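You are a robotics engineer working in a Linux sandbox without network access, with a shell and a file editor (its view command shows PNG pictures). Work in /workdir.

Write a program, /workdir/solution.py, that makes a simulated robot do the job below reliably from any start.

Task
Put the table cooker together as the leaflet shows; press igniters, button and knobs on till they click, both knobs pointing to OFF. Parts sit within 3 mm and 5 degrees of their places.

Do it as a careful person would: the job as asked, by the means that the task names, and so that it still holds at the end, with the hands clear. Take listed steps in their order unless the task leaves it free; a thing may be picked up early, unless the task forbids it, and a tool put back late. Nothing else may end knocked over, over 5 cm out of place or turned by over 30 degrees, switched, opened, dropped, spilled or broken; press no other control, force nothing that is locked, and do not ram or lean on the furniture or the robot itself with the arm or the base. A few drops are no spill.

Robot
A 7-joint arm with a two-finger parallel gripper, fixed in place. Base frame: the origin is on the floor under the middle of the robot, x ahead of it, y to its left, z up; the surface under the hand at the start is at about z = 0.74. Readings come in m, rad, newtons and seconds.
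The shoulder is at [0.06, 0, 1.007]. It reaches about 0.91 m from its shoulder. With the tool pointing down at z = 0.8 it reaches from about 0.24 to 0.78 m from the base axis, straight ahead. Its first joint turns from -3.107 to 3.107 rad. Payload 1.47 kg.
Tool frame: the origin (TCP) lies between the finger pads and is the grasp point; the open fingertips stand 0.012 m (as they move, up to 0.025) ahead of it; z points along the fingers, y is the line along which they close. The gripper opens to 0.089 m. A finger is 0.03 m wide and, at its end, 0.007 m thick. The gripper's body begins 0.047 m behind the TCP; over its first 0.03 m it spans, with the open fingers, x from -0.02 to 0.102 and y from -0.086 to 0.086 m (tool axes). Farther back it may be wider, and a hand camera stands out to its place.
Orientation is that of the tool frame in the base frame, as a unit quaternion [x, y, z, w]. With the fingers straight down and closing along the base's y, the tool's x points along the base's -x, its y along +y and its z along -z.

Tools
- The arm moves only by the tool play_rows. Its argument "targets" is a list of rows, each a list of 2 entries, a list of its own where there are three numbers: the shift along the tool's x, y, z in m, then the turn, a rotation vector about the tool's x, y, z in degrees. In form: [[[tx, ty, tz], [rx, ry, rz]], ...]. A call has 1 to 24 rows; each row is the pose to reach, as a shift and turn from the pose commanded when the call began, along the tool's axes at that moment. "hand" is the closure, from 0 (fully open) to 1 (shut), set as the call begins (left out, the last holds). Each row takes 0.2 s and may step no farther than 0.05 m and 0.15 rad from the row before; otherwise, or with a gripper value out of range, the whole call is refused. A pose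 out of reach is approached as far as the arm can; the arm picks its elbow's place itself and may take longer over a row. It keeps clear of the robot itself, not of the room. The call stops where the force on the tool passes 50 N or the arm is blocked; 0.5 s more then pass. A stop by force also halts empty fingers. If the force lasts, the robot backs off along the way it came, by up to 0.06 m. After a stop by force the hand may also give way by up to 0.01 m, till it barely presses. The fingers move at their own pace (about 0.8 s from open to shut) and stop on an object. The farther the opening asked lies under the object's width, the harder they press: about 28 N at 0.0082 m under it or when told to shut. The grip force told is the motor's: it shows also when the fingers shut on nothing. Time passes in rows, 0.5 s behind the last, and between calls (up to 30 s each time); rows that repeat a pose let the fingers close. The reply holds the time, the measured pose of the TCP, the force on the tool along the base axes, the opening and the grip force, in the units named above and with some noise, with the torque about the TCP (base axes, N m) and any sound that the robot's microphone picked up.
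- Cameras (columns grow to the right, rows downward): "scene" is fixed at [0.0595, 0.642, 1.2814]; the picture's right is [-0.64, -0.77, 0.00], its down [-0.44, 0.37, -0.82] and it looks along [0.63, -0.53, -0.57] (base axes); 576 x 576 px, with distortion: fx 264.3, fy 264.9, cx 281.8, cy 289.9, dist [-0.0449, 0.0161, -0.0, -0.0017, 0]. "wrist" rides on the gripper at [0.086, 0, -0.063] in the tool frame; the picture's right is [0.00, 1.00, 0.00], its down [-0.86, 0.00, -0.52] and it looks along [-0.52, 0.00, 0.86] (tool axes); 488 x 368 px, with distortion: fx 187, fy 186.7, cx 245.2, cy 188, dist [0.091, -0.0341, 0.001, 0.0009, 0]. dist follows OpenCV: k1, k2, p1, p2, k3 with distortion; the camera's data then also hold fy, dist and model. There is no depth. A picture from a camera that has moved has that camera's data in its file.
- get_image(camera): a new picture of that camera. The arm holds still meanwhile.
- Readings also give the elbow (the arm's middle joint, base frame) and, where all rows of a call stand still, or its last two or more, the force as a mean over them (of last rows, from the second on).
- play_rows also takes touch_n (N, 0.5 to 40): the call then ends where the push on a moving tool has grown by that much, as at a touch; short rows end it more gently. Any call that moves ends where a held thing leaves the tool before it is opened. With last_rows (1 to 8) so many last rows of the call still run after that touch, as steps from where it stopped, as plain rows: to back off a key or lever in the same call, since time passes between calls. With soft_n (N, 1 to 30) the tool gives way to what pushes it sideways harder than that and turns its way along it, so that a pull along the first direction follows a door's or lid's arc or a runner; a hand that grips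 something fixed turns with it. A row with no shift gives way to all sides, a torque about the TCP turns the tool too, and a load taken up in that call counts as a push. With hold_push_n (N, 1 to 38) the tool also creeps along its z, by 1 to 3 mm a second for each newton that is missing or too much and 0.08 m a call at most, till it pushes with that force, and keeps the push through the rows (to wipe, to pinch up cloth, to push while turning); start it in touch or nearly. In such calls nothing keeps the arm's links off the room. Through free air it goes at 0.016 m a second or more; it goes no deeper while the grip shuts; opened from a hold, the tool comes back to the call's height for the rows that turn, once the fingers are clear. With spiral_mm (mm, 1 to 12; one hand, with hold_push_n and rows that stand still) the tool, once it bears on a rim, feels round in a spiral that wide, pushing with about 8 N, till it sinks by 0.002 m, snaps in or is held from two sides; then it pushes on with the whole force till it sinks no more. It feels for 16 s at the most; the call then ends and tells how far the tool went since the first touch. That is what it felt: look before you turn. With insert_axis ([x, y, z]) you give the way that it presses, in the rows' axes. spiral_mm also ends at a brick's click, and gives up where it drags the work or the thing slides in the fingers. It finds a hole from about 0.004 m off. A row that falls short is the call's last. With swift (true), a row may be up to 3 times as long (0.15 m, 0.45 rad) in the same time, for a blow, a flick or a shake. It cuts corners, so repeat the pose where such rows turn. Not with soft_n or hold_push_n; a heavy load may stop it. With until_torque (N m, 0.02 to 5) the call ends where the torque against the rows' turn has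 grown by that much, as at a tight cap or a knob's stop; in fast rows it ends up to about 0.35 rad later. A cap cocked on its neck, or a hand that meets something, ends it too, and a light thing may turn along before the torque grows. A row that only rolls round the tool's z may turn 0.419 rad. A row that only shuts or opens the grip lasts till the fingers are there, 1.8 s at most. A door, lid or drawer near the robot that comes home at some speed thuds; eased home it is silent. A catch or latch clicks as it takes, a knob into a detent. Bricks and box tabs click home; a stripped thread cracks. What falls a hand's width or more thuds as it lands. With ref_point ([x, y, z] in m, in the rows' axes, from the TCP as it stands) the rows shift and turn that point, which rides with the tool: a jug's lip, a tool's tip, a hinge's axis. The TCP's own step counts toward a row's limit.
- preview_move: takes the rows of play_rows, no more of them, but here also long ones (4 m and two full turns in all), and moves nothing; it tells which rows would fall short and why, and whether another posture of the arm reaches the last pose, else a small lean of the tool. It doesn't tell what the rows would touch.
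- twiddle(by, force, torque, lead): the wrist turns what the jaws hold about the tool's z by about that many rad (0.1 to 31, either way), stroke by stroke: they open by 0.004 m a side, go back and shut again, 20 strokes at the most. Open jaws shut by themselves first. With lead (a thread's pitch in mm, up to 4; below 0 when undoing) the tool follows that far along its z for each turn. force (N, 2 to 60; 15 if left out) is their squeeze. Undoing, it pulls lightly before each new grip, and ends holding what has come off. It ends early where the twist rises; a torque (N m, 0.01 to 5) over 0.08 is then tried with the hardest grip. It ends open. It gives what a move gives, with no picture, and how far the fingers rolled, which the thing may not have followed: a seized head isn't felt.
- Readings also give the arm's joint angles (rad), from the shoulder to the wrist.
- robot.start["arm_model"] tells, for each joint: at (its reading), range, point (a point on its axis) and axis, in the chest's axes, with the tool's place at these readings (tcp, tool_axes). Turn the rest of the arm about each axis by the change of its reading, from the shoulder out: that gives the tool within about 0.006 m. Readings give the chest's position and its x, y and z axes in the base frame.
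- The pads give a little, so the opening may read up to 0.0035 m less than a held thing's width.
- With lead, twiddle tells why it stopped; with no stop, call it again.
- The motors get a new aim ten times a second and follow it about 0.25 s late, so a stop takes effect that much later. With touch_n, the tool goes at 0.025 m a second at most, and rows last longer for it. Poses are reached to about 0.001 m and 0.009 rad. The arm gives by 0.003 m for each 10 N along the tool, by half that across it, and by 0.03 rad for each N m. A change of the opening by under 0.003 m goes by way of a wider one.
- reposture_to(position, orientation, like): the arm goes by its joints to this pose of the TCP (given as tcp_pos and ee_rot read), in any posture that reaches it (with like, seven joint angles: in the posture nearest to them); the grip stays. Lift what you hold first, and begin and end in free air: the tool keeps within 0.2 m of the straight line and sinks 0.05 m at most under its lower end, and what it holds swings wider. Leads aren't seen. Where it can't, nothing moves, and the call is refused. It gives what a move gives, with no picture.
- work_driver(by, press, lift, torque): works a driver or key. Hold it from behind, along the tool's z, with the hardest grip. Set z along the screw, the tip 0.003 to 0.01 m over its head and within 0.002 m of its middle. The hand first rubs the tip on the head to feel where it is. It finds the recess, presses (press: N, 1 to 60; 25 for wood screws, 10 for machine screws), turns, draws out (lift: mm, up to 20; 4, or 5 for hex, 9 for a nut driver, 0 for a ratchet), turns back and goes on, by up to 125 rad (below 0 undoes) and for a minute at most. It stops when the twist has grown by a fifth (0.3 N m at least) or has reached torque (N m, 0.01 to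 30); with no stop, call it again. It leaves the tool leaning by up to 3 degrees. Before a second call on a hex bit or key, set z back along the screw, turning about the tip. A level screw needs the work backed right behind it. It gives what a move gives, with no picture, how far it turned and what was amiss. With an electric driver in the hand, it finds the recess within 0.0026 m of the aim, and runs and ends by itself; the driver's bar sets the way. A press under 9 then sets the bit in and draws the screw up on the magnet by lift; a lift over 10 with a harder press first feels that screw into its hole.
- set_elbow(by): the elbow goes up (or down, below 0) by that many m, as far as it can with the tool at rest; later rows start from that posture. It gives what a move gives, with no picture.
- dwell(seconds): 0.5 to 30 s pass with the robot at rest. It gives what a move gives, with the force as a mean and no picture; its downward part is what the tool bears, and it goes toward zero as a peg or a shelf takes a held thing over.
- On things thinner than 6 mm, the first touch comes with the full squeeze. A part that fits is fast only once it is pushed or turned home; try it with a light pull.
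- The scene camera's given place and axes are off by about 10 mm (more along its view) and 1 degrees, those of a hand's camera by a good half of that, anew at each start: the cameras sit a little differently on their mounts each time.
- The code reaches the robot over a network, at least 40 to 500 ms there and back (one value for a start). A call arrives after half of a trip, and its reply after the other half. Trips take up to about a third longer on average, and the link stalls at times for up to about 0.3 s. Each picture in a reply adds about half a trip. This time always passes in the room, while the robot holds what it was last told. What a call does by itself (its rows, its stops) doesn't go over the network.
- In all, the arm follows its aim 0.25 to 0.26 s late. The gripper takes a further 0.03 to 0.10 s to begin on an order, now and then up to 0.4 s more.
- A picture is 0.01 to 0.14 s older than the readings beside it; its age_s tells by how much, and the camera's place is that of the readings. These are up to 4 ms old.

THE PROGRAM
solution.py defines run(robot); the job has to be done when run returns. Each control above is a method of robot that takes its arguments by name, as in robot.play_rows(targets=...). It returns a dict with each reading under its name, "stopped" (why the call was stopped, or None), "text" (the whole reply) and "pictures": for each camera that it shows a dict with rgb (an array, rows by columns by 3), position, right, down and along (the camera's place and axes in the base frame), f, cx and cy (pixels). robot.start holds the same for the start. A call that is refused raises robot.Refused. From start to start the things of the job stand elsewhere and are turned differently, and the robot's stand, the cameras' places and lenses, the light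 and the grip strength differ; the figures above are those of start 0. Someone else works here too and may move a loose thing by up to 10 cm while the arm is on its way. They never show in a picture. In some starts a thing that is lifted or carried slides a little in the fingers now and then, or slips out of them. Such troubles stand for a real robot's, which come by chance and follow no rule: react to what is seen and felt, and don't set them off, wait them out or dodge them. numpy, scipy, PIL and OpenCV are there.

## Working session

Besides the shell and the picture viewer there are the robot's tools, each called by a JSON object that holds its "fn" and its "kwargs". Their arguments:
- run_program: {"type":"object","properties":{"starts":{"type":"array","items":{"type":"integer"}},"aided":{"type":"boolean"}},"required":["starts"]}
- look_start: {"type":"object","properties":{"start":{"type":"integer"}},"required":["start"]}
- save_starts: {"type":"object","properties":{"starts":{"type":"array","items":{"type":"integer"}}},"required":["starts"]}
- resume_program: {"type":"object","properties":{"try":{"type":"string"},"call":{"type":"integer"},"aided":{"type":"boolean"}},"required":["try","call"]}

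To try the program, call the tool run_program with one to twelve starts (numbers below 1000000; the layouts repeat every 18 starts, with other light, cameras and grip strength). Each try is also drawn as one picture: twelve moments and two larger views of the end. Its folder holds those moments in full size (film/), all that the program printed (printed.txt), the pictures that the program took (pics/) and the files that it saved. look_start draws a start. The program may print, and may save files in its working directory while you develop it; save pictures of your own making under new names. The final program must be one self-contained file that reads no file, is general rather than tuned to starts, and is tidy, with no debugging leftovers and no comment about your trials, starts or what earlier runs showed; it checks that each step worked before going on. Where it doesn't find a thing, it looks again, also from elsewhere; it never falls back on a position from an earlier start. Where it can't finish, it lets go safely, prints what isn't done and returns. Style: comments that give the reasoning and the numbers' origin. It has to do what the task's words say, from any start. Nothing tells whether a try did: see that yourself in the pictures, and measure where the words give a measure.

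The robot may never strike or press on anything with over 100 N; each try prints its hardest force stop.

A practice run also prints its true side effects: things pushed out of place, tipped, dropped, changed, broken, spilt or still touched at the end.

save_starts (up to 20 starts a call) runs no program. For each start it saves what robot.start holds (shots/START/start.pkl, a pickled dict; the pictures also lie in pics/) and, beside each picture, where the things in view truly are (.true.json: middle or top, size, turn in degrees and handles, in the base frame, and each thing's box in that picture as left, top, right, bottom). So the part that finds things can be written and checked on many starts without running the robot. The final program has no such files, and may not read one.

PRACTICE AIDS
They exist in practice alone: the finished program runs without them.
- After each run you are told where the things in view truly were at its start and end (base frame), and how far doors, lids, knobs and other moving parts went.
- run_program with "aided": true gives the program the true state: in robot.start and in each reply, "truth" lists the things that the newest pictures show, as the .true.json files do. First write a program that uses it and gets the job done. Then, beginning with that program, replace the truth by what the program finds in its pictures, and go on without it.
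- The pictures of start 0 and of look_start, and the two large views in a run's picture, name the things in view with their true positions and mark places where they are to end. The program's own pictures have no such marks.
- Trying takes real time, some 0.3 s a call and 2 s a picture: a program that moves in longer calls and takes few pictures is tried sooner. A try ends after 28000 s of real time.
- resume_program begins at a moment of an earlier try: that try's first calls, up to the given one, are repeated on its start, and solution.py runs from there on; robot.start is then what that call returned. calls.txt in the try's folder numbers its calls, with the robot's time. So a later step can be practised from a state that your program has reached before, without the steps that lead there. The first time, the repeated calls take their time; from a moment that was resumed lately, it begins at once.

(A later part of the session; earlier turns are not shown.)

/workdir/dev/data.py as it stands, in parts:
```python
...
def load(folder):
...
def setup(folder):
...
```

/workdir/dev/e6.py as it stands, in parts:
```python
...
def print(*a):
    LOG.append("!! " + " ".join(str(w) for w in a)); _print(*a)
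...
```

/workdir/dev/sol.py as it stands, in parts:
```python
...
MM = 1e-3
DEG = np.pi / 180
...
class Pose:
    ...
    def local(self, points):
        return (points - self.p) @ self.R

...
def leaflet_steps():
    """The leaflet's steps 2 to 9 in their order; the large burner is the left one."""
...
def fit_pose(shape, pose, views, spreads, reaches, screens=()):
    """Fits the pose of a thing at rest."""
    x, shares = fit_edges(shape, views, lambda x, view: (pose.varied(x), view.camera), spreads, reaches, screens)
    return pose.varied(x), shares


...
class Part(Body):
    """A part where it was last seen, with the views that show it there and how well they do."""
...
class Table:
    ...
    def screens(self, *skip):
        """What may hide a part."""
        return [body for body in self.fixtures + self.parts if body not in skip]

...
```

{"fn": "run_program", "kwargs": {"starts": [60,65,55,56,57,58], "aided": true}}

```text
start 60: the program ran to its end; ended at 1731 s after 776 calls; force stops 0; side effects: none; picture: runs/017_start60/film.png
truly, at the start (base frame, m): table cooker middle [0.455, -0.166, 0.774], turned -90.0 degrees; drip ring middle [0.54, 0.199, 0.754], turned -90.0 degrees; large burner body middle [0.579, 0.038, 0.761], turned -87.0 degrees; large flame crown middle [0.72, 0.194, 0.746], turned -51.0 degrees; large flame cap middle [0.263, 0.069, 0.752], turned -162.0 degrees; pan support middle [0.354, 0.24, 0.769], turned 10.0 degrees; drip ring middle [0.531, -0.571, 0.754], turned 113.0 degrees; small burner body middle [0.751, -0.406, 0.753], turned -150.0 degrees; small flame crown middle [0.286, -0.27, 0.746], turned -98.0 degrees; small flame cap middle [0.272, -0.191, 0.746], turned 53.0 degrees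; pan support middle [0.36, -0.531, 0.769], turned -78.0 degrees; gas knob middle [0.405, 0.098, 0.759], turned -45.0 degrees; igniter middle [0.385, -0.371, 0.758], turned -7.0 degrees; gas knob middle [0.469, -0.375, 0.759], turned 151.0 degrees; spark button middle [0.409, -0.407, 0.755], turned 109.0 degrees; yellow prep board middle [0.445, -0.481, 0.747], turned -90.0 degrees
truly, at the end (base frame, m): table cooker middle [0.454, -0.166, 0.774], turned -90.0 degrees; drip ring middle [0.468, -0.08, 0.795], turned -119.0 degrees; large burner body middle [0.47, -0.081, 0.799], turned -90.0 degrees; large flame crown middle [0.469, -0.081, 0.814], turned -108.0 degrees; large flame cap middle [0.469, -0.08, 0.82], turned -180.0 degrees; pan support middle [0.468, -0.081, 0.813], turned 0.0 degrees; drip ring middle [0.47, -0.25, 0.795], turned -141.0 degrees; small burner body middle [0.469, -0.251, 0.799], turned 164.0 degrees; small flame crown middle [0.469, -0.251, 0.814], turned -153.0 degrees; small flame cap middle [0.469, -0.25, 0.82], turned 69.0 degrees; pan support middle [0.469, -0.25, 0.813], turned 0.0 degrees; igniter middle [0.441, -0.251, 0.797], turned -66.0 degrees; gas knob middle [0.365, -0.251, 0.811], turned -90.0 degrees; igniter middle [0.441, -0.081, 0.797], turned 159.0 degrees; gas knob middle [0.365, -0.081, 0.811], turned -90.0 degrees; spark button middle [0.365, -0.166, 0.808], turned 125.0 degrees
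left igniter: dropped on purpose
large burner body: dropped on purpose
small burner body: the fingers met something on their way down
small burner body: dropped on purpose
large flame crown: the fingers closed to 0 mm instead of 56 mm
small flame crown: dropped on purpose
large flame cap: dropped on purpose
left gas knob: dropped on purpose
right gas knob: dropped on purpose
The small flame cap is no longer in its place.
The cooker is assembled.
calls 776 time 1730.7 2902 cpu 482

start 65: the program ran to its end; ended at 1974 s after 941 calls; force stops 0; side effects: none; picture: runs/017_start65/film.png
truly, at the start (base frame, m): table cooker middle [0.505, 0.234, 0.774], turned -90.0 degrees; drip ring middle [0.626, 0.605, 0.754], turned 124.0 degrees; large burner body middle [0.648, 0.482, 0.761], turned -106.0 degrees; large flame crown middle [0.553, 0.464, 0.754], turned -90.0 degrees; large flame cap middle [0.467, 0.464, 0.754], turned -90.0 degrees; pan support middle [0.401, 0.7, 0.765], turned 162.0 degrees; drip ring middle [0.675, -0.166, 0.754], turned -26.0 degrees; small burner body middle [0.598, -0.041, 0.761], turned 13.0 degrees; small flame crown middle [0.329, 0.196, 0.746], turned -167.0 degrees; small flame cap middle [0.54, -0.034, 0.754], turned 97.0 degrees; pan support middle [0.441, -0.15, 0.769], turned 177.0 degrees; igniter middle [0.525, 0.69, 0.745], turned -5.0 degrees; gas knob middle [0.322, 0.357, 0.751], turned -78.0 degrees; igniter middle [0.637, -0.068, 0.758], turned -95.0 degrees; gas knob middle [0.333, -0.188, 0.759], turned -120.0 degrees; spark button middle [0.343, 0.275, 0.747], turned 118.0 degrees
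truly, at the end (base frame, m): table cooker middle [0.505, 0.234, 0.774], turned -90.0 degrees; drip ring middle [0.518, 0.319, 0.8], turned 133.0 degrees; large burner body middle [0.52, 0.319, 0.799], turned -120.0 degrees; large flame crown middle [0.52, 0.319, 0.814], turned -106.0 degrees; large flame cap middle [0.52, 0.319, 0.82], turned -86.0 degrees; pan support middle [0.521, 0.32, 0.813], turned 90.0 degrees; drip ring middle [0.519, 0.149, 0.795], turned -89.0 degrees; small burner body middle [0.52, 0.15, 0.799], turned 22.0 degrees; small flame crown middle [0.519, 0.149, 0.814], turned -161.0 degrees; small flame cap middle [0.52, 0.15, 0.82], turned 112.0 degrees; pan support middle [0.52, 0.15, 0.813], turned -90.0 degrees; igniter middle [0.525, 0.69, 0.745], turned -5.0 degrees; gas knob middle [0.416, 0.319, 0.811], turned -90.0 degrees; gas knob middle [0.379, 0.11, 0.756], turned -90.0 degrees; spark button middle [0.416, 0.234, 0.808], turned 148.0 degrees; table cooker leaflet middle [0.795, 0.21, 0.873], turned -92.0 degrees
left igniter: dropped on purpose
GAVE UP left igniter there is no room to grip the igniter
GAVE UP right igniter there is no room to grip the igniter
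left drip ring: dropped on purpose
left drip ring: the fingers closed to 0 mm instead of 26 mm
left drip ring: it doesn't sit in its place
left drip ring: it didn't go into its place
left drip ring: it didn't go into its place
left drip ring: it didn't go into its place
left drip ring: it didn't go into its place
left drip ring: it didn't go into its place
left drip ring: it didn't go into its place
GAVE UP left drip ring 10 attempts at the left drip ring have failed
large burner body: dropped on purpose
small burner body: dropped on purpose
small flame crown: dropped on purpose
large flame cap: dropped on purpose
left pan support: dropped on purpose
right pan support: dropped on purpose
right pan support: the igniter was no longer where it had been seen
right gas knob: dropped on purpose
No loose gas knob is known; looking over the table again.
No loose gas knob is known; looking over the table again.
No loose gas knob is known; looking over the table again.
GAVE UP right gas knob no loose gas knob is to be found
The cooker is assembled.
calls 941 time 1974.1 3376 cpu 759

start 55: the program ran to its end; ended at 1370 s after 634 calls; force stops 0; side effects: none; picture: runs/017_start55/film.png
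truly, at the start (base frame, m): table cooker middle [0.455, 0.034, 0.774], turned -90.0 degrees; drip ring middle [0.54, 0.399, 0.754], turned -90.0 degrees; large burner body middle [0.505, 0.282, 0.761], turned 83.0 degrees; large flame crown middle [0.671, 0.39, 0.746], turned -124.0 degrees; large flame cap middle [0.417, 0.264, 0.754], turned -90.0 degrees; pan support middle [0.338, 0.464, 0.765], turned -22.0 degrees; drip ring middle [0.622, -0.334, 0.754], turned -125.0 degrees; small burner body middle [0.689, -0.217, 0.753], turned 68.0 degrees; small flame crown middle [0.466, -0.209, 0.754], turned 35.0 degrees; small flame cap middle [0.497, -0.387, 0.754], turned -56.0 degrees; pan support middle [0.328, -0.405, 0.765], turned -82.0 degrees; igniter middle [0.257, 0.171, 0.75], turned -17.0 degrees; gas knob middle [0.264, 0.218, 0.757], turned -130.0 degrees; igniter middle [0.243, -0.182, 0.75], turned 13.0 degrees; gas knob middle [0.282, -0.091, 0.751], turned -115.0 degrees; spark button middle [0.298, 0.078, 0.747], turned -173.0 degrees
truly, at the end (base frame, m): table cooker middle [0.512, 0.041, 0.774], turned -89.0 degrees; drip ring middle [0.526, 0.126, 0.795], turned -115.0 degrees; large burner body middle [0.526, 0.126, 0.799], turned 68.0 degrees; large flame crown middle [0.526, 0.126, 0.814], turned -138.0 degrees; large flame cap middle [0.525, 0.126, 0.82], turned -89.0 degrees; pan support middle [0.53, -0.043, 0.813], turned -89.0 degrees; drip ring middle [0.528, -0.044, 0.8], turned -110.0 degrees; small burner body middle [0.529, -0.044, 0.799], turned 141.0 degrees; small flame crown middle [0.528, -0.045, 0.814], turned 138.0 degrees; small flame cap middle [0.528, -0.046, 0.82], turned -10.0 degrees; pan support middle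 [0.527, 0.127, 0.813], turned 0.0 degrees; igniter middle [0.497, 0.126, 0.797], turned -81.0 degrees; gas knob middle [0.425, -0.045, 0.811], turned -89.0 degrees; igniter middle [0.494, -0.057, 0.791], turned 79.0 degrees; gas knob middle [0.422, 0.125, 0.811], turned -89.0 degrees; spark button middle [0.38, 0.033, 0.747], turned 170.0 degrees
left igniter: dropped on purpose
right igniter: dropped on purpose
GAVE UP right igniter there is no room to grip the igniter
left drip ring: dropped on purpose
large flame crown: dropped on purpose
small flame crown: dropped on purpose
large flame cap: dropped on purpose
left pan support: there is no clear way for the arm
right pan support: dropped on purpose
right gas knob: the arm fell short of it
right gas knob: its mark is at the other end
spark button: dropped on purpose
GAVE UP spark button there is no room to grip the spark button
The cooker is assembled.
calls 634 time 1369.6 2388 cpu 427

start 56: the program ran to its end; ended at 1660 s after 752 calls; force stops 0; side effects: none; picture: runs/017_start56/film.png
truly, at the start (base frame, m): table cooker middle [0.455, 0.134, 0.774], turned -90.0 degrees; drip ring middle [0.565, 0.591, 0.753], turned 148.0 degrees; large burner body middle [0.52, 0.439, 0.761], turned 94.0 degrees; large flame crown middle [0.722, 0.377, 0.746], turned -92.0 degrees; large flame cap middle [0.444, 0.397, 0.754], turned -36.0 degrees; pan support middle [0.333, 0.553, 0.769], turned 21.0 degrees; drip ring middle [0.596, -0.221, 0.754], turned -127.0 degrees; small burner body middle [0.379, -0.081, 0.761], turned 158.0 degrees; small flame crown middle [0.286, 0.212, 0.746], turned 95.0 degrees; small flame cap middle [0.286, -0.023, 0.746], turned 126.0 degrees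; pan support middle [0.405, -0.267, 0.769], turned 71.0 degrees; igniter middle [0.378, 0.386, 0.758], turned 86.0 degrees; gas knob middle [0.248, 0.405, 0.751], turned 81.0 degrees; igniter middle [0.408, -0.145, 0.758], turned -113.0 degrees; gas knob middle [0.271, 0.085, 0.751], turned -160.0 degrees; spark button middle [0.484, -0.119, 0.755], turned 100.0 degrees
truly, at the end (base frame, m): table cooker middle [0.455, 0.134, 0.774], turned -90.0 degrees; drip ring middle [0.469, 0.048, 0.795], turned 56.0 degrees; large burner body middle [0.47, 0.219, 0.799], turned 88.0 degrees; large flame crown middle [0.47, 0.219, 0.814], turned 0.0 degrees; large flame cap middle [0.469, 0.219, 0.82], turned -141.0 degrees; pan support middle [0.47, 0.218, 0.813], turned -90.0 degrees; drip ring middle [0.468, 0.219, 0.795], turned -82.0 degrees; small burner body middle [0.47, 0.049, 0.799], turned 165.0 degrees; small flame crown middle [0.47, 0.049, 0.814], turned 114.0 degrees; small flame cap middle [0.469, 0.049, 0.82], turned 94.0 degrees; pan support middle [0.469, 0.049, 0.813], turned 90.0 degrees; gas knob middle [0.366, 0.049, 0.811], turned -90.0 degrees; igniter middle [0.441, 0.049, 0.797], turned -82.0 degrees; gas knob middle [0.366, 0.219, 0.811], turned -90.0 degrees; spark button middle [0.366, 0.134, 0.808], turned 144.0 degrees; table cooker leaflet middle [0.74, 0.095, 0.873], turned -87.0 degrees
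left igniter: dropped on purpose
left drip ring: dropped on purpose
right drip ring: dropped on purpose
large burner body: dropped on purpose
small burner body: dropped on purpose
large flame crown: dropped on purpose
small flame crown: the fingers met something on their way down
large flame cap: dropped on purpose
small flame cap: there is no clear way for the arm
small flame cap: the arm fell short of it
small flame cap: dropped on purpose
left pan support: dropped on purpose
left gas knob: dropped on purpose
right gas knob: dropped on purpose
The cooker is assembled.
calls 752 time 1660.2 2827 cpu 558

start 57: the program ran to its end; ended at 1418 s after 670 calls; force stops 0; side effects: none; picture: runs/017_start57/film.png
truly, at the start (base frame, m): table cooker middle [0.333, 0.381, 0.774], turned -45.0 degrees; drip ring middle [0.192, 0.73, 0.754], turned 31.0 degrees; large burner body middle [0.13, 0.353, 0.753], turned 22.0 degrees; large flame crown middle [0.139, 0.603, 0.754], turned -80.0 degrees; large flame cap middle [0.078, 0.527, 0.754], turned 71.0 degrees; pan support middle [-0.07, 0.632, 0.765], turned 28.0 degrees; drip ring middle [0.691, 0.163, 0.754], turned -90.0 degrees; small burner body middle [0.656, 0.305, 0.759], turned 92.0 degrees; small flame crown middle [0.556, 0.245, 0.754], turned 91.0 degrees; small flame cap middle [0.263, 0.202, 0.746], turned -180.0 degrees; pan support middle [0.539, 0.005, 0.765], turned -97.0 degrees; gas knob middle [0.05, 0.429, 0.759], turned 27.0 degrees; igniter middle [0.215, 0.269, 0.75], turned 164.0 degrees; gas knob middle [0.47, 0.207, 0.759], turned -82.0 degrees; spark button middle [0.329, 0.109, 0.747], turned 58.0 degrees; yellow prep board middle [0.549, 0.151, 0.747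], turned -45.0 degrees
truly, at the end (base frame, m): table cooker middle [0.333, 0.381, 0.774], turned -45.0 degrees; drip ring middle [0.283, 0.451, 0.795], turned -59.0 degrees; large burner body middle [0.283, 0.451, 0.799], turned 27.0 degrees; large flame crown middle [0.283, 0.451, 0.814], turned -141.0 degrees; large flame cap middle [0.283, 0.452, 0.82], turned 40.0 degrees; pan support middle [0.284, 0.453, 0.813], turned -45.0 degrees; drip ring middle [0.403, 0.331, 0.795], turned -60.0 degrees; small burner body middle [0.404, 0.331, 0.799], turned 77.0 degrees; small flame crown middle [0.404, 0.33, 0.814], turned 143.0 degrees; small flame cap middle [0.405, 0.33, 0.82], turned 165.0 degrees; pan support middle [0.404, 0.333, 0.813], turned -45.0 degrees; gas knob middle [0.21, 0.378, 0.811], turned -45.0 degrees; gas knob middle [0.33, 0.258, 0.811], turned -45.0 degrees; spark button middle [0.27, 0.318, 0.808], turned 87.0 degrees; yellow prep board middle [0.549, 0.151, 0.747], turned -45.0 degrees; table cooker leaflet middle [0.52, 0.61, 0.873], turned -46.0 degrees
right igniter: dropped on purpose
large burner body: dropped on purpose
small burner body: dropped on purpose
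large flame crown: dropped on purpose
small flame crown: dropped on purpose
small flame cap: dropped on purpose
left pan support: dropped on purpose
right pan support: dropped on purpose
left gas knob: dropped on purpose
The cooker is assembled.
calls 670 time 1418.3 2503 cpu 437

start 58: the program ran to its end; ended at 1257 s after 619 calls; force stops 0; side effects: none; picture: runs/017_start58/film.png
truly, at the start (base frame, m): table cooker middle [0.555, 0.084, 0.774], turned -90.0 degrees; drip ring middle [0.739, 0.435, 0.752], turned 42.0 degrees; large burner body middle [0.662, 0.313, 0.761], turned 90.0 degrees; large flame crown middle [0.384, 0.077, 0.746], turned -167.0 degrees; large flame cap middle [0.517, 0.314, 0.754], turned -90.0 degrees; pan support middle [0.397, 0.52, 0.765], turned 77.0 degrees; drip ring middle [0.647, -0.367, 0.754], turned 104.0 degrees; small burner body middle [0.696, -0.258, 0.761], turned -116.0 degrees; small flame crown middle [0.596, -0.223, 0.754], turned -107.0 degrees; small flame cap middle [0.522, -0.156, 0.754], turned -61.0 degrees; pan support middle [0.461, -0.353, 0.769], turned -13.0 degrees; gas knob middle [0.441, 0.29, 0.759], turned -60.0 degrees; igniter middle [0.401, -0.067, 0.75], turned 130.0 degrees; gas knob middle [0.441, -0.147, 0.759], turned -72.0 degrees; spark button middle [0.36, -0.035, 0.747], turned 160.0 degrees; yellow prep board middle [0.536, -0.256, 0.747], turned -90.0 degrees
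truly, at the end (base frame, m): table cooker middle [0.555, 0.084, 0.774], turned -90.0 degrees; drip ring middle [0.569, 0.17, 0.795], turned 11.0 degrees; large burner body middle [0.57, 0.17, 0.799], turned 90.0 degrees; large flame crown middle [0.57, 0.17, 0.814], turned -151.0 degrees; large flame cap middle [0.57, 0.17, 0.82], turned -120.0 degrees; pan support middle [0.57, 0.17, 0.813], turned 0.0 degrees; drip ring middle [0.57, -0.002, 0.795], turned 127.0 degrees; small burner body middle [0.57, -0.001, 0.799], turned -59.0 degrees; small flame crown middle [0.569, -0.002, 0.814], turned -76.0 degrees; small flame cap middle [0.57, -0.001, 0.82], turned -78.0 degrees; pan support middle [0.571, -0.001, 0.813], turned 90.0 degrees; igniter middle [0.541, -0.001, 0.797], turned 96.0 degrees; gas knob middle [0.466, 0.169, 0.811], turned -90.0 degrees; gas knob middle [0.466, -0.001, 0.811], turned -90.0 degrees; spark button middle [0.466, 0.084, 0.808], turned 174.0 degrees; table cooker leaflet middle [0.85, 0.118, 0.873], turned -90.0 degrees
left igniter: dropped on purpose
right igniter: dropped on purpose
right drip ring: dropped on purpose
large burner body: dropped on purpose
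small burner body: dropped on purpose
large flame crown: dropped on purpose
small flame cap: dropped on purpose
right pan support: dropped on purpose
right gas knob: dropped on purpose
The cooker is assembled.
calls 619 time 1257.1 2287 cpu 430
```

```bash
cd /workdir/runs; for s in 65 55; do echo == $s; grep -A4 "DROP" 017_start$s/log.txt | grep -v "^--\|dropped on purpose\|lost at\|cooker \|review\|seated" | sed 's/np.float64//g' | cut -c1-210; done; grep -h "DROP" 017_start{60,56,57,58}/log.txt | sed 's/.*DROP//' | cut -c1-130
```

```text
== 65
[53 p20 t128] DROP left igniter [ -6. -30.   0.] [([0.525, 0.69, 0.745], 88), ([0.5, 0.293, 0.791], 88)]
[60 p23 t139] fallen [([0.5, 0.292, 0.791], 90, 12, (0.71))]
[67 p26 t165] fallen [([0.501, 0.292, 0.791], 90, 10, (0.66))]
[79 p28 t212] DROP left drip ring [25. 18.  0.] [([0.542, 0.324, 0.807], 7), ([0.675, -0.166, 0.754], 10)]
[87 p31 t225] fallen [([0.543, 0.323, 0.817], 2, -88, (0.42))]
[87 p31 t225] left drip ring halt R 0.69 tilt 9 lean 9 0 roll -0.1 0.1 [ 0.388 -0.006  0.748]
[487 p106 t990] DROP large burner body [ 4. 29.  0.] [([0.526, 0.349, 0.817], 4)]
[494 p109 t1002] fallen [([0.526, 0.349, 0.817], 4, 49, (0.76))]
[494 p109 t1002] large burner body direct R 0.63 tilt 4 lean 4 0 roll 0.1 0.1 [0.52  0.319 0.786]
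[524 p114 t1075] DROP small burner body [  2. -50.   0.] [([0.521, 0.099, 0.815], 0)]
[531 p117 t1085] fallen [([0.522, 0.099, 0.816], 1, 127, (0.74))]
[590 p128 t1208] DROP small flame crown [-37.   2.   0.] [([0.481, 0.151, 0.811], 9)]
[598 p131 t1220] fallen [([0.481, 0.151, 0.811], 10, -165, (0.55))]
[634 p139 t1303] DROP large flame cap [-29.  30.   0.] [([0.46, 0.378, 0.806], 0)]
[641 p142 t1314] fallen [([0.461, 0.378, 0.805], 1, 104, (0.83))]
[699 p153 t1429] DROP left pan support [-32.  31.   0.] [([0.492, 0.355, 0.827], 13), ([0.441, -0.15, 0.769], 0)]
[706 p156 t1441] fallen [([0.493, 0.354, 0.828], 11, 109, (0.48))]
[748 p164 t1522] DROP right pan support [ -6. -11.   0.] [([0.521, 0.32, 0.813], 0), ([0.52, 0.138, 0.822], 1)]
[756 p167 t1534] fallen [([0.52, 0.137, 0.822], 1, -91, (0.73))]
[813 p179 t1655] DROP right gas knob [-31. -38.   0.] [([0.416, 0.319, 0.811], 0), ([0.379, 0.11, 0.756], 90)]
[821 p182 t1669] fallen []
!! No loose gas knob is known; looking over the table again.
== 55
[55 p20 t137] DROP left igniter [-48.  11.   0.] [([0.395, 0.128, 0.81], 0), ([0.243, -0.182, 0.75], 0)]
[62 p23 t149] fallen [([0.395, 0.128, 0.81], 0, 41, (0.63))]
[68 p26 t183] fallen [([0.396, 0.128, 0.81], 0, 12, (0.65))]
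[112 p37 t264] DROP right igniter [-19.  -1.   0.] [([0.498, 0.126, 0.797], 0), ([0.495, -0.057, 0.791], 90)]
[120 p40 t277] fallen [([0.495, -0.057, 0.791], 90, -15, (0.58))]
[126 p43 t308] fallen [([0.495, -0.057, 0.791], 90, -15, (0.56))]
[142 p45 t358] DROP left drip ring [ 8. 19.  0.] [([0.533, 0.146, 0.81], 5), ([0.622, -0.334, 0.754], 11)]
[149 p48 t370] fallen [([0.533, 0.146, 0.81], 6, 36, (0.67))]
[149 p48 t370] left drip ring direct R 0.55 tilt 6 lean 6 0 roll -0.1 -0.1 [0.527 0.126 0.788]
[255 p65 t587] DROP large flame crown [29. 23.  0.] [([0.561, 0.146, 0.812], 14)]
[263 p68 t600] fallen [([0.561, 0.146, 0.812], 14, 17, (0.48))]
[302 p76 t694] DROP small flame crown [ -4. -25.   0.] [([0.528, -0.085, 0.811], 5)]
[310 p79 t706] fallen [([0.528, -0.085, 0.811], 5, -58, (0.54))]
[357 p87 t814] DROP large flame cap [-36.  31.   0.] [([0.492, 0.157, 0.812], 22)]
[364 p90 t827] fallen [([0.492, 0.157, 0.811], 21, 148, (0.65)), ([0.416, 0.22, 0.773], 57, 91, (0.29))]
[469 p108 t1042] DROP right pan support [-5. 26.  0.] [([0.528, -0.017, 0.824], 3), ([0.527, 0.127, 0.813], 0)]
[477 p111 t1054] fallen [([0.528, -0.017, 0.823], 3, 43, (0.65))]
[613 p137 t1298] DROP spark button [-44.  -6.   0.] [([0.38, 0.033, 0.747], 0)]
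[620 p140 t1309] fallen [([0.38, 0.033, 0.746], 0, -143, (0.51))]
!! GAVE UP spark button there is no room to grip the spark button
 left igniter [  8. -35.   0.] [([0.449, -0.115, 0.796], 0)]
 large burner body [18. 12.  0.] [([0.487, -0.068, 0.815], 0)]
 small burner body [ 29. -34.   0.] [([0.501, -0.287, 0.815], 0)]
 small flame crown [-38.   2.   0.] [([0.431, -0.251, 0.809], 4)]
 large flame cap [-44.  24.   0.] [([0.416, -0.054, 0.808], 8)]
 left gas knob [  3. -12.   0.] [([0.405, 0.098, 0.759], 0), ([0.369, -0.096, 0.816], 22)]
 right gas knob [-1. 28.  0.] [([0.367, -0.224, 0.811], 0), ([0.365, -0.081, 0.811], 0)]
 left igniter [-19.  19.   0.] [([0.435, 0.229, 0.791], 88), ([0.408, -0.145, 0.758], 0)]
 left drip ring [ 22. -38.   0.] [([0.565, 0.591, 0.753], 9), ([0.493, 0.182, 0.808], 1)]
 right drip ring [12. 25.  0.] [([0.481, 0.078, 0.808], 1), ([0.469, 0.219, 0.795], 0)]
 large burner body [20. 35.  0.] [([0.491, 0.252, 0.815], 0)]
 small burner body [-24. -14.   0.] [([0.458, 0.035, 0.813], 43)]
 large flame crown [11. 11.  0.] [([0.48, 0.233, 0.816], 17)]
 large flame cap [-14.  16.   0.] [([0.443, 0.259, 0.812], 21)]
 small flame cap [-32. -27.   0.] [([0.439, 0.024, 0.811], 27)]
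 left pan support [-11.  16.   0.] [([0.467, 0.236, 0.822], 1), ([0.405, -0.267, 0.769], 0)]
 left gas knob [-21. -13.   0.] [([0.248, 0.405, 0.751], 0), ([0.346, 0.207, 0.811], 0)]
 right gas knob [-15.  48.   0.] [([0.351, 0.096, 0.811], 0), ([0.366, 0.219, 0.811], 0)]
 right igniter [-17. -13.   0.] [([0.363, 0.299, 0.81], 0), ([0.263, 0.432, 0.797], 0)]
 large burner body [-27. -35.   0.] [([0.25, 0.41, 0.815], 0)]
 small burner body [43. 13.  0.] [([0.445, 0.343, 0.815], 0)]
 large flame crown [-7. 15.  0.] [([0.274, 0.469, 0.816], 17)]
 small flame crown [ 33. -27.   0.] [([0.439, 0.305, 0.808], 0)]
 small flame cap [-30. -29.   0.] [([0.386, 0.269, 0.807], 7)]
 left pan support [-16.   9.   0.] [([0.265, 0.461, 0.822], 1), ([0.539, 0.005, 0.765], 5)]
 right pan support [  4. -13.   0.] [([0.285, 0.453, 0.813], 0), ([0.412, 0.321, 0.822], 1)]
 left gas knob [-36.  26.   0.] [([0.175, 0.406, 0.811], 0), ([0.47, 0.207, 0.759], 0)]
 left igniter [-36. -33.   0.] [([0.505, 0.134, 0.81], 0)]
 right igniter [15. 37.  0.] [([0.557, 0.037, 0.796], 0), ([0.541, 0.169, 0.797], 0)]
 right drip ring [ -4. -25.   0.] [([0.57, 0.17, 0.795], 0), ([0.569, -0.011, 0.803], 9)]
 large burner body [14. 13.  0.] [([0.584, 0.184, 0.815], 0)]
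 small burner body [  7. -16.   0.] [([0.572, -0.013, 0.808], 45)]
 large flame crown [-30.  -2.   0.] [([0.538, 0.169, 0.814], 14)]
 small flame cap [-34. -32.   0.] [([0.535, -0.034, 0.808], 0)]
 right pan support [ -7. -12.   0.] [([0.57, 0.17, 0.813], 0), ([0.567, -0.015, 0.822], 1)]
 right gas knob [-26. -38.   0.] [([0.466, 0.169, 0.811], 0), ([0.441, -0.039, 0.811], 0)]
```

```bash
cd /workdir/runs; for s in 60 55 56; do echo == $s; grep -B4 -A2 "^!! .*\(met some\|closed to\|no longer\|fell short\|other end\|no clear\)" 017_start$s/log.txt | grep -v "review\|cooker " | sed 's/np.float64//g' | cut -c1-170; done
```

```text
== 60
[304 p69 t731] seated [-0.9 -0.6  0.1] [-0.1  1.  -0. ] [0.72 0.71] 
[304 p69 t731] small burner body direct R 0.85 tilt 0 lean 56 56 roll -1.2 -0.1 [ 0.471 -0.251  0.786]
[306 p70 t745] hover [ 0.1 -0.3  0. ] 0 0.68 0.59 2
[308 p70 t750] short by [-0.5 -0.5 -3.2] stopped in row 8: the force on the tool changed by as much as was asked; the commanded pose now lies on the row's line, as far al
!! small burner body: the fingers met something on their way down
[315 p73 t762] small burner body direct R 0.85 tilt 0 lean 56 56 roll -1.2 -0.1 [ 0.471 -0.251  0.786]
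[317 p74 t783] hover [-0.1 -0.3 -0. ] 0 0.69 0.61 3
--
[380 p84 t928] seated [-2.  -0.8  0. ] [ 0.6  0.6 -0. ] [0.82 0.84] 
[380 p84 t928] large flame crown direct R 0.75 tilt 0 lean 0 0 roll 0.0 0.1 [ 0.47  -0.081  0.808]
[382 p85 t938] hover [-0.1 -0.5 -0. ] 0 0.56 0.56 2
[390 p85 t950] grip 0.0 56.0 [-0.3  0.8 -0.1] [0.1, 0.8, 0.0]
!! large flame crown: the fingers closed to 0 mm instead of 56 mm
[398 p88 t963] large flame crown direct R 0.75 tilt 0 lean 0 0 roll -0.4 0.1 [ 0.47  -0.081  0.808]
[400 p89 t978] hover [ 0.1 -0.2  0.1] 0 0.61 0.53 3
--
[724 p156 t1619] seated [-1.2  0.9 -0. ] [2.3 5.  0. ] [0.63 0.56] 
[731 p159 t1634] seated [-1.  1.  0.] [3.2 4.8 0. ] [0.63 0.57] 
[739 p162 t1651] fallen [([0.469, -0.251, 0.82], 5, -124, (0.55))]
!! The small flame cap is no longer in its place.
[739 p162 t1651] seated [ 1.3  1.3 -0. ] [ 0.2 -0.1  0.2] [0.71 0.7 ] 
== 55
[412 p99 t937] seated [-2.7 -0.8  0. ] [ 0.   1.3 -0. ] [0.37 0.68] 
[412 p99 t937] left pan support direct R 0.57 tilt 5 lean 5 0 roll -0.1 0.2 [0.527 0.126 0.792]
[414 p100 t943] hover [ 0.1 -0.   0.2] 5 0.71 0.69 3
[420 p100 t953] grip 6.1 5.6 [-0.3 -0.2  0.2] [0.3, 0.9, -0.6]
!! left pan support: there is no clear way for the arm
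[425 p100 t966] set down 1.0 0.0
[428 p100 t970] left pan support direct R 0.52 tilt 5 lean 5 0 roll 0.4 0.2 [0.527 0.126 0.792]
--
[542 p124 t1177] short: ach, approached as far as the arm can: row 1 (row 1: the arm would meet the robot's body; short by 0.018 m and 0.0 rad) joints all
[543 p124 t1178] short: ach, approached as far as the arm can: row 1 (row 1: the arm would meet the robot's body; short by 0.018 m and 0.0 rad) joints all
[543 p124 t1178] short by [  3.7   6.  -16.5] 
[544 p124 t1179] short: ach, approached as far as the arm can: row 1 (row 1: the arm would meet the robot's body; short by 0.028 m and 0.0 rad) joints all
!! right gas knob: the arm fell short of it
[544 p124 t1179] right gas knob direct R 0.35 tilt 28 lean 12 20 roll 0.1 -1.7 [ 0.426 -0.046  0.799]
[548 p125 t1188] hover [ 0.1  0.1 -0.3] 28 0.48 0.58 3
[554 p125 t1196] grip 30.7 29.4 [ 0.4 -0.   0. ] [0.5, 0.9, 0.4]
[558 p126 t1202] in hand [0.54 0.4 ] [ 0.2 -0.   1.4] [ 0.3 -0.4 -0. ] 1.4
!! right gas knob: its mark is at the other end
[560 p126 t1212] set down 4.1 0.0
== 56
[398 p104 t925] seated [ 0.2 -0.1  0. ] [-0.4  1.1  0. ] [0.49 0.51] 
[398 p104 t925] small flame crown direct R 0.36 tilt 0 lean 0 0 roll 0.5 0.1 [0.47  0.049 0.807]
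[400 p105 t932] hover [ 0.  -0.3 -0.1] 0 0.66 0.62 3
[402 p105 t936] short by [ 0.7 -0.3 -7.7] stopped in row 8: the force on the tool changed by as much as was asked; the commanded pose now lies on the row's line, as far a
!! small flame crown: the fingers met something on their way down
[410 p108 t948] small flame crown direct R 0.39 tilt 0 lean 0 0 roll 1.1 0.1 [0.47  0.049 0.807]
[412 p109 t959] hover [-0.3 -0.2 -0. ] 0 0.55 0.54 3
--
[473 p121 t1086] over [-0.6  0.1 -0.2] [ 0.  -0.1  0.2]
[474 p121 t1087] touch 2.0 drop 2.0 False
[478 p122 t1091] seated [ 0.5 -0.5  0. ] [-0.8  1.1 -0. ] [0.5  0.38] 
[478 p122 t1091] small flame cap direct R 0.29 tilt 0 lean 20 20 roll -1.3 -1.0 [0.47  0.049 0.813]
!! small flame cap: there is no clear way for the arm
[478 p122 t1091] small flame cap direct R 0.29 tilt 0 lean 20 20 roll 1.8 0.1 [0.47  0.049 0.813]
[481 p123 t1108] hover [0.3 0.  0. ] 0 0.75 0.63 3
--
[485 p123 t1114] short: ach, approached as far as the arm can: row 1 (row 1: the arm would meet the robot's body; short by 0.018 m and 0.0 rad) joints all
[486 p123 t1114] short: ach, approached as far as the arm can: row 1 (row 1: the arm would meet the robot's body; short by 0.018 m and 0.0 rad) joints all
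[487 p123 t1115] short: ach, approached as far as the arm can: row 1 (row 1: the arm would meet the robot's body; short by 0.018 m and 0.0 rad) joints all
[487 p123 t1115] short by [ -0.1   0.8 -18.1] 
!! small flame cap: the arm fell short of it
[488 p123 t1116] small flame cap direct R 0.29 tilt 0 lean 20 20 roll -1.3 -1.0 [0.47  0.049 0.813]
[490 p123 t1129] untwist [-0.2 -0.6  0.4  2.4  0.2  1.3 -0.2]
```

```bash
cd /workdir/dev; export OMP_NUM_THREADS=1 OPENBLAS_NUM_THREADS=1; cat st.py; cat > /tmp/q.py <<'E'
import pickle,numpy as np
d=pickle.load(open('/workdir/runs/017_start60/rec.pkl','rb'))
for name in ('small flame cap','large flame crown'):
    last=None
    for n,T in d['truth']:
        for t in T:
            if t['name']==name and (t['centre'],t['tilt'])!=last: last=(t['centre'],t['tilt']); print(name,n,last)
E
python3 /tmp/q.py; python3 st.py /workdir/runs/017_start55 536 544 | cut -c1-220;  python3 st.py /workdir/runs/017_start56 477 496 | cut -c1-220
```

```text
import pickle,sys,numpy as np
np.set_printoptions(precision=2,suppress=True,linewidth=200)
d=pickle.load(open(f'/workdir/runs/{sys.argv[1]}/rec.pkl','rb'))
for c,name,n,kw,r in d['states']:
    if int(sys.argv[2])<=c<=int(sys.argv[3]):
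        print(c,name[:8],n,{k:(round(v,2) if isinstance(v,float) else v) for k,v in kw.items() if k not in('camera','insert_axis')} or '',r['time_s'],np.round(r['tcp_pos'],4).tolist() if r['tcp_pos'] is not None else '',np.array(r['joint angles']) if r['joint angles'] is not None else '',r['ft_force'],(r['stopped'] or '')[:50],r['heard'] or '')
small flame cap 0 ([0.272, -0.191, 0.746], 0)
small flame cap 114 ([0.273, -0.19, 0.746], 0)
small flame cap 114 ([0.273, -0.19, 0.761], 0)
small flame cap 114 ([0.272, -0.189, 0.801], 0)
small flame cap 114 ([0.47, -0.251, 0.847], 0)
small flame cap 115 ([0.469, -0.25, 0.832], 0)
small flame cap 115 ([0.468, -0.251, 0.83], 0)
small flame cap 115 ([0.47, -0.251, 0.831], 0)
small flame cap 115 ([0.468, -0.251, 0.831], 0)
small flame cap 115 ([0.469, -0.251, 0.822], 0)
small flame cap 115 ([0.469, -0.251, 0.82], 0)
small flame cap 163 ([0.467, -0.252, 0.833], 0)
small flame cap 163 ([0.467, -0.252, 0.873], 0)
small flame cap 163 ([0.472, -0.25, 0.848], 6)
small flame cap 164 ([0.469, -0.251, 0.832], 6)
small flame cap 164 ([0.469, -0.251, 0.831], 6)
small flame cap 164 ([0.468, -0.252, 0.831], 6)
small flame cap 164 ([0.468, -0.251, 0.831], 6)
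small flame cap 164 ([0.469, -0.25, 0.823], 6)
small flame cap 164 ([0.469, -0.25, 0.82], 0)
large flame crown 0 ([0.72, 0.194, 0.746], 0)
large flame crown 85 ([0.696, 0.282, 0.746], 0)
large flame crown 89 ([0.696, 0.284, 0.761], 0)
large flame crown 89 ([0.695, 0.282, 0.801], 0)
large flame crown 89 ([0.468, -0.079, 0.841], 0)
large flame crown 89 ([0.469, -0.079, 0.841], 0)
large flame crown 90 ([0.47, -0.081, 0.826], 0)
large flame crown 90 ([0.47, -0.08, 0.824], 0)
large flame crown 90 ([0.47, -0.081, 0.825], 0)
large flame crown 90 ([0.47, -0.08, 0.825], 0)
large flame crown 90 ([0.47, -0.082, 0.814], 0)
large flame crown 103 ([0.471, -0.082, 0.814], 0)
large flame crown 112 ([0.47, -0.081, 0.814], 0)
large flame crown 132 ([0.469, -0.081, 0.814], 0)Traceback (most recent call last):
  File "/workdir/dev/st.py", line 3, in <module>
    d=pickle.load(open(f'/workdir/runs/{sys.argv[1]}/rec.pkl','rb'))
                  ~~~~^^^^^^^^^^^^^^^^^^^^^^^^^^^^^^^^^^^^^^^^^^^^^
FileNotFoundError: [Errno 2] No such file or directory: '/workdir/runs//workdir/runs/017_start55/rec.pkl'
Traceback (most recent call last):
  File "/workdir/dev/st.py", line 3, in <module>
    d=pickle.load(open(f'/workdir/runs/{sys.argv[1]}/rec.pkl','rb'))
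                  ~~~~^^^^^^^^^^^^^^^^^^^^^^^^^^^^^^^^^^^^^^^^^^^^^
FileNotFoundError: [Errno 2] No such file or directory: '/workdir/runs//workdir/runs/017_start56/rec.pkl'
```

```bash
cd /workdir/dev; export OMP_NUM_THREADS=1 OPENBLAS_NUM_THREADS=1; python3 st.py 017_start55 537 543 | cut -c1-220 | sed "s/{'targets.*}//";  python3 st.py 017_start56 477 486 | sed "s/{'targets.*}//" | cut -c1-220; cat > k12.py <<'E'
from data import *
np.set_printoptions(precision=2,suppress=True,linewidth=200)
d,mount,views,table,T=setup('/workdir/runs/017_start60')
seats=leaflet_steps()
for seat in seats:
    p=Part(seat.kind,table.cooker.pose@seat.pose); p.seat=seat; seat.part=p; table.parts.append(p)
for si,Vs in ((9,(views[153:156],views[156:159])),(8,(views[150:153],))):
  seat=seats[si]; kind=seat.kind; goal=seat.part.pose; screens=table.screens(seat.part)
  for V in Vs:
    for sway in (0.002,0.05):
        pose,s=fit_pose(kind.shape,goal,V,[0.002,0.002,0.0002,sway,sway,1e-5],(2,1.5,1),screens)
        print(seat.name,sway,goal.local(pose.p)/MM,round(pose.tilt/DEG,1),s[:,0])
E
python3 k12.py
```

```text
537 get_imag 0  None   None  
538 play_row 2 {'targets': [[[-0.0056128815267016095, 0.0010240507758537574, 0.010758435999620994], [1.1998852329333238, 0.006421887718547875, 0.9742068547994895]], [[-0.011225763053403205, 0.0020481015517074992, 0.02151
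539 play_row 8 {'targets': [[[-0.0018572573096569788, -4.3452116268847926e-05, 0.0031700537149766325], [0.0, 0.0, 0.0]], [[-0.003714514619313892, -8.690423253776047e-05, 0.006340107429953197], [0.0, 0.0, 0.0]], [[-0.0055
540 play_row 1  1175.3 [0.2485, 0.205, 0.7982] [ 0.44 -0.43  0.74  3.04 -1.17  0.39  3.07] [-0.5, 0.1, 0.2]  
541 play_row 1  1176.2 [0.2485, 0.205, 0.7982] [ 0.44 -0.43  0.74  3.04 -1.17  0.39  3.07] [-0.1, 0.3, -0.2]  
542 play_row 1  1177.1 [0.2485, 0.205, 0.7982] [ 0.44 -0.43  0.74  3.04 -1.17  0.39  3.07] [0.8, 0.6, 0.1]  
543 play_row 1  1178.0 [0.2485, 0.205, 0.7982] [ 0.44 -0.43  0.74  3.04 -1.17  0.39  3.07] [-0.6, -0.9, -0.3]  
477 play_row 2  1090.8 [0.4701, 0.2198, 0.8967] [ 0.07  0.07  0.43  2.17 -0.04  0.9  -0.01] [-0.6, 0.2, -0.3]  
478 get_imag 0  None   None  
479 play_row 24  1106.9 [0.2923, -0.015, 0.8574] [-0.42 -0.78  0.11  3.03  0.51  0.93  1.33] [-0.1, -0.7, -0.6]  
480 play_row 3  1108.2 [0.2855, -0.0235, 0.825] [-0.42 -0.73  0.09  3.12  0.59  0.78  1.31] [0.1, 0.2, -0.2]  
481 get_imag 0  None   None  
482 play_row 2  1110.2 [0.2854, -0.0249, 0.8003] [-0.67 -0.61  0.44  3.1   0.93  0.76  1.06] [0.0, -0.4, -0.7]  
483 play_row 8  1111.9 [0.2857, -0.0249, 0.7877] [-0.68 -0.53  0.49  3.09  1.01  0.7   1.  ] [0.3, 1.2, -0.2]  
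484 play_row 1  1112.8 [0.2856, -0.025, 0.7877] [-0.68 -0.53  0.48  3.09  1.01  0.7   1.  ] [0.4, -0.8, 0.5]  
485 play_row 1  1113.7 [0.2856, -0.025, 0.7877] [-0.68 -0.53  0.48  3.09  1.01  0.7   1.  ] [0.2, -0.1, 0.0]  
486 play_row 1  1114.5 [0.2856, -0.025, 0.7877] [-0.68 -0.53  0.48  3.09  1.01  0.7   1.  ] [-0.3, -0.1, -0.4]  
small flame cap 0.002 [-0.34  0.02  0.01] 0.0 [0.47 0.58 0.47]
small flame cap 0.05 [-1.34  0.29 -0.01] 5.3 [0.56 0.72 0.51]
small flame cap 0.002 [-0.35 -0.12  0.04] 0.0 [0.48 0.62 0.37]
small flame cap 0.05 [-1.33  0.35  0.02] 5.9 [0.5  0.75 0.49]
large flame cap 0.002 [-0.59  0.13  0.08] 0.0 [0.69 0.51 0.66]
large flame cap 0.05 [-0.71  0.21  0.06] 2.1 [0.66 0.56 0.63]
```

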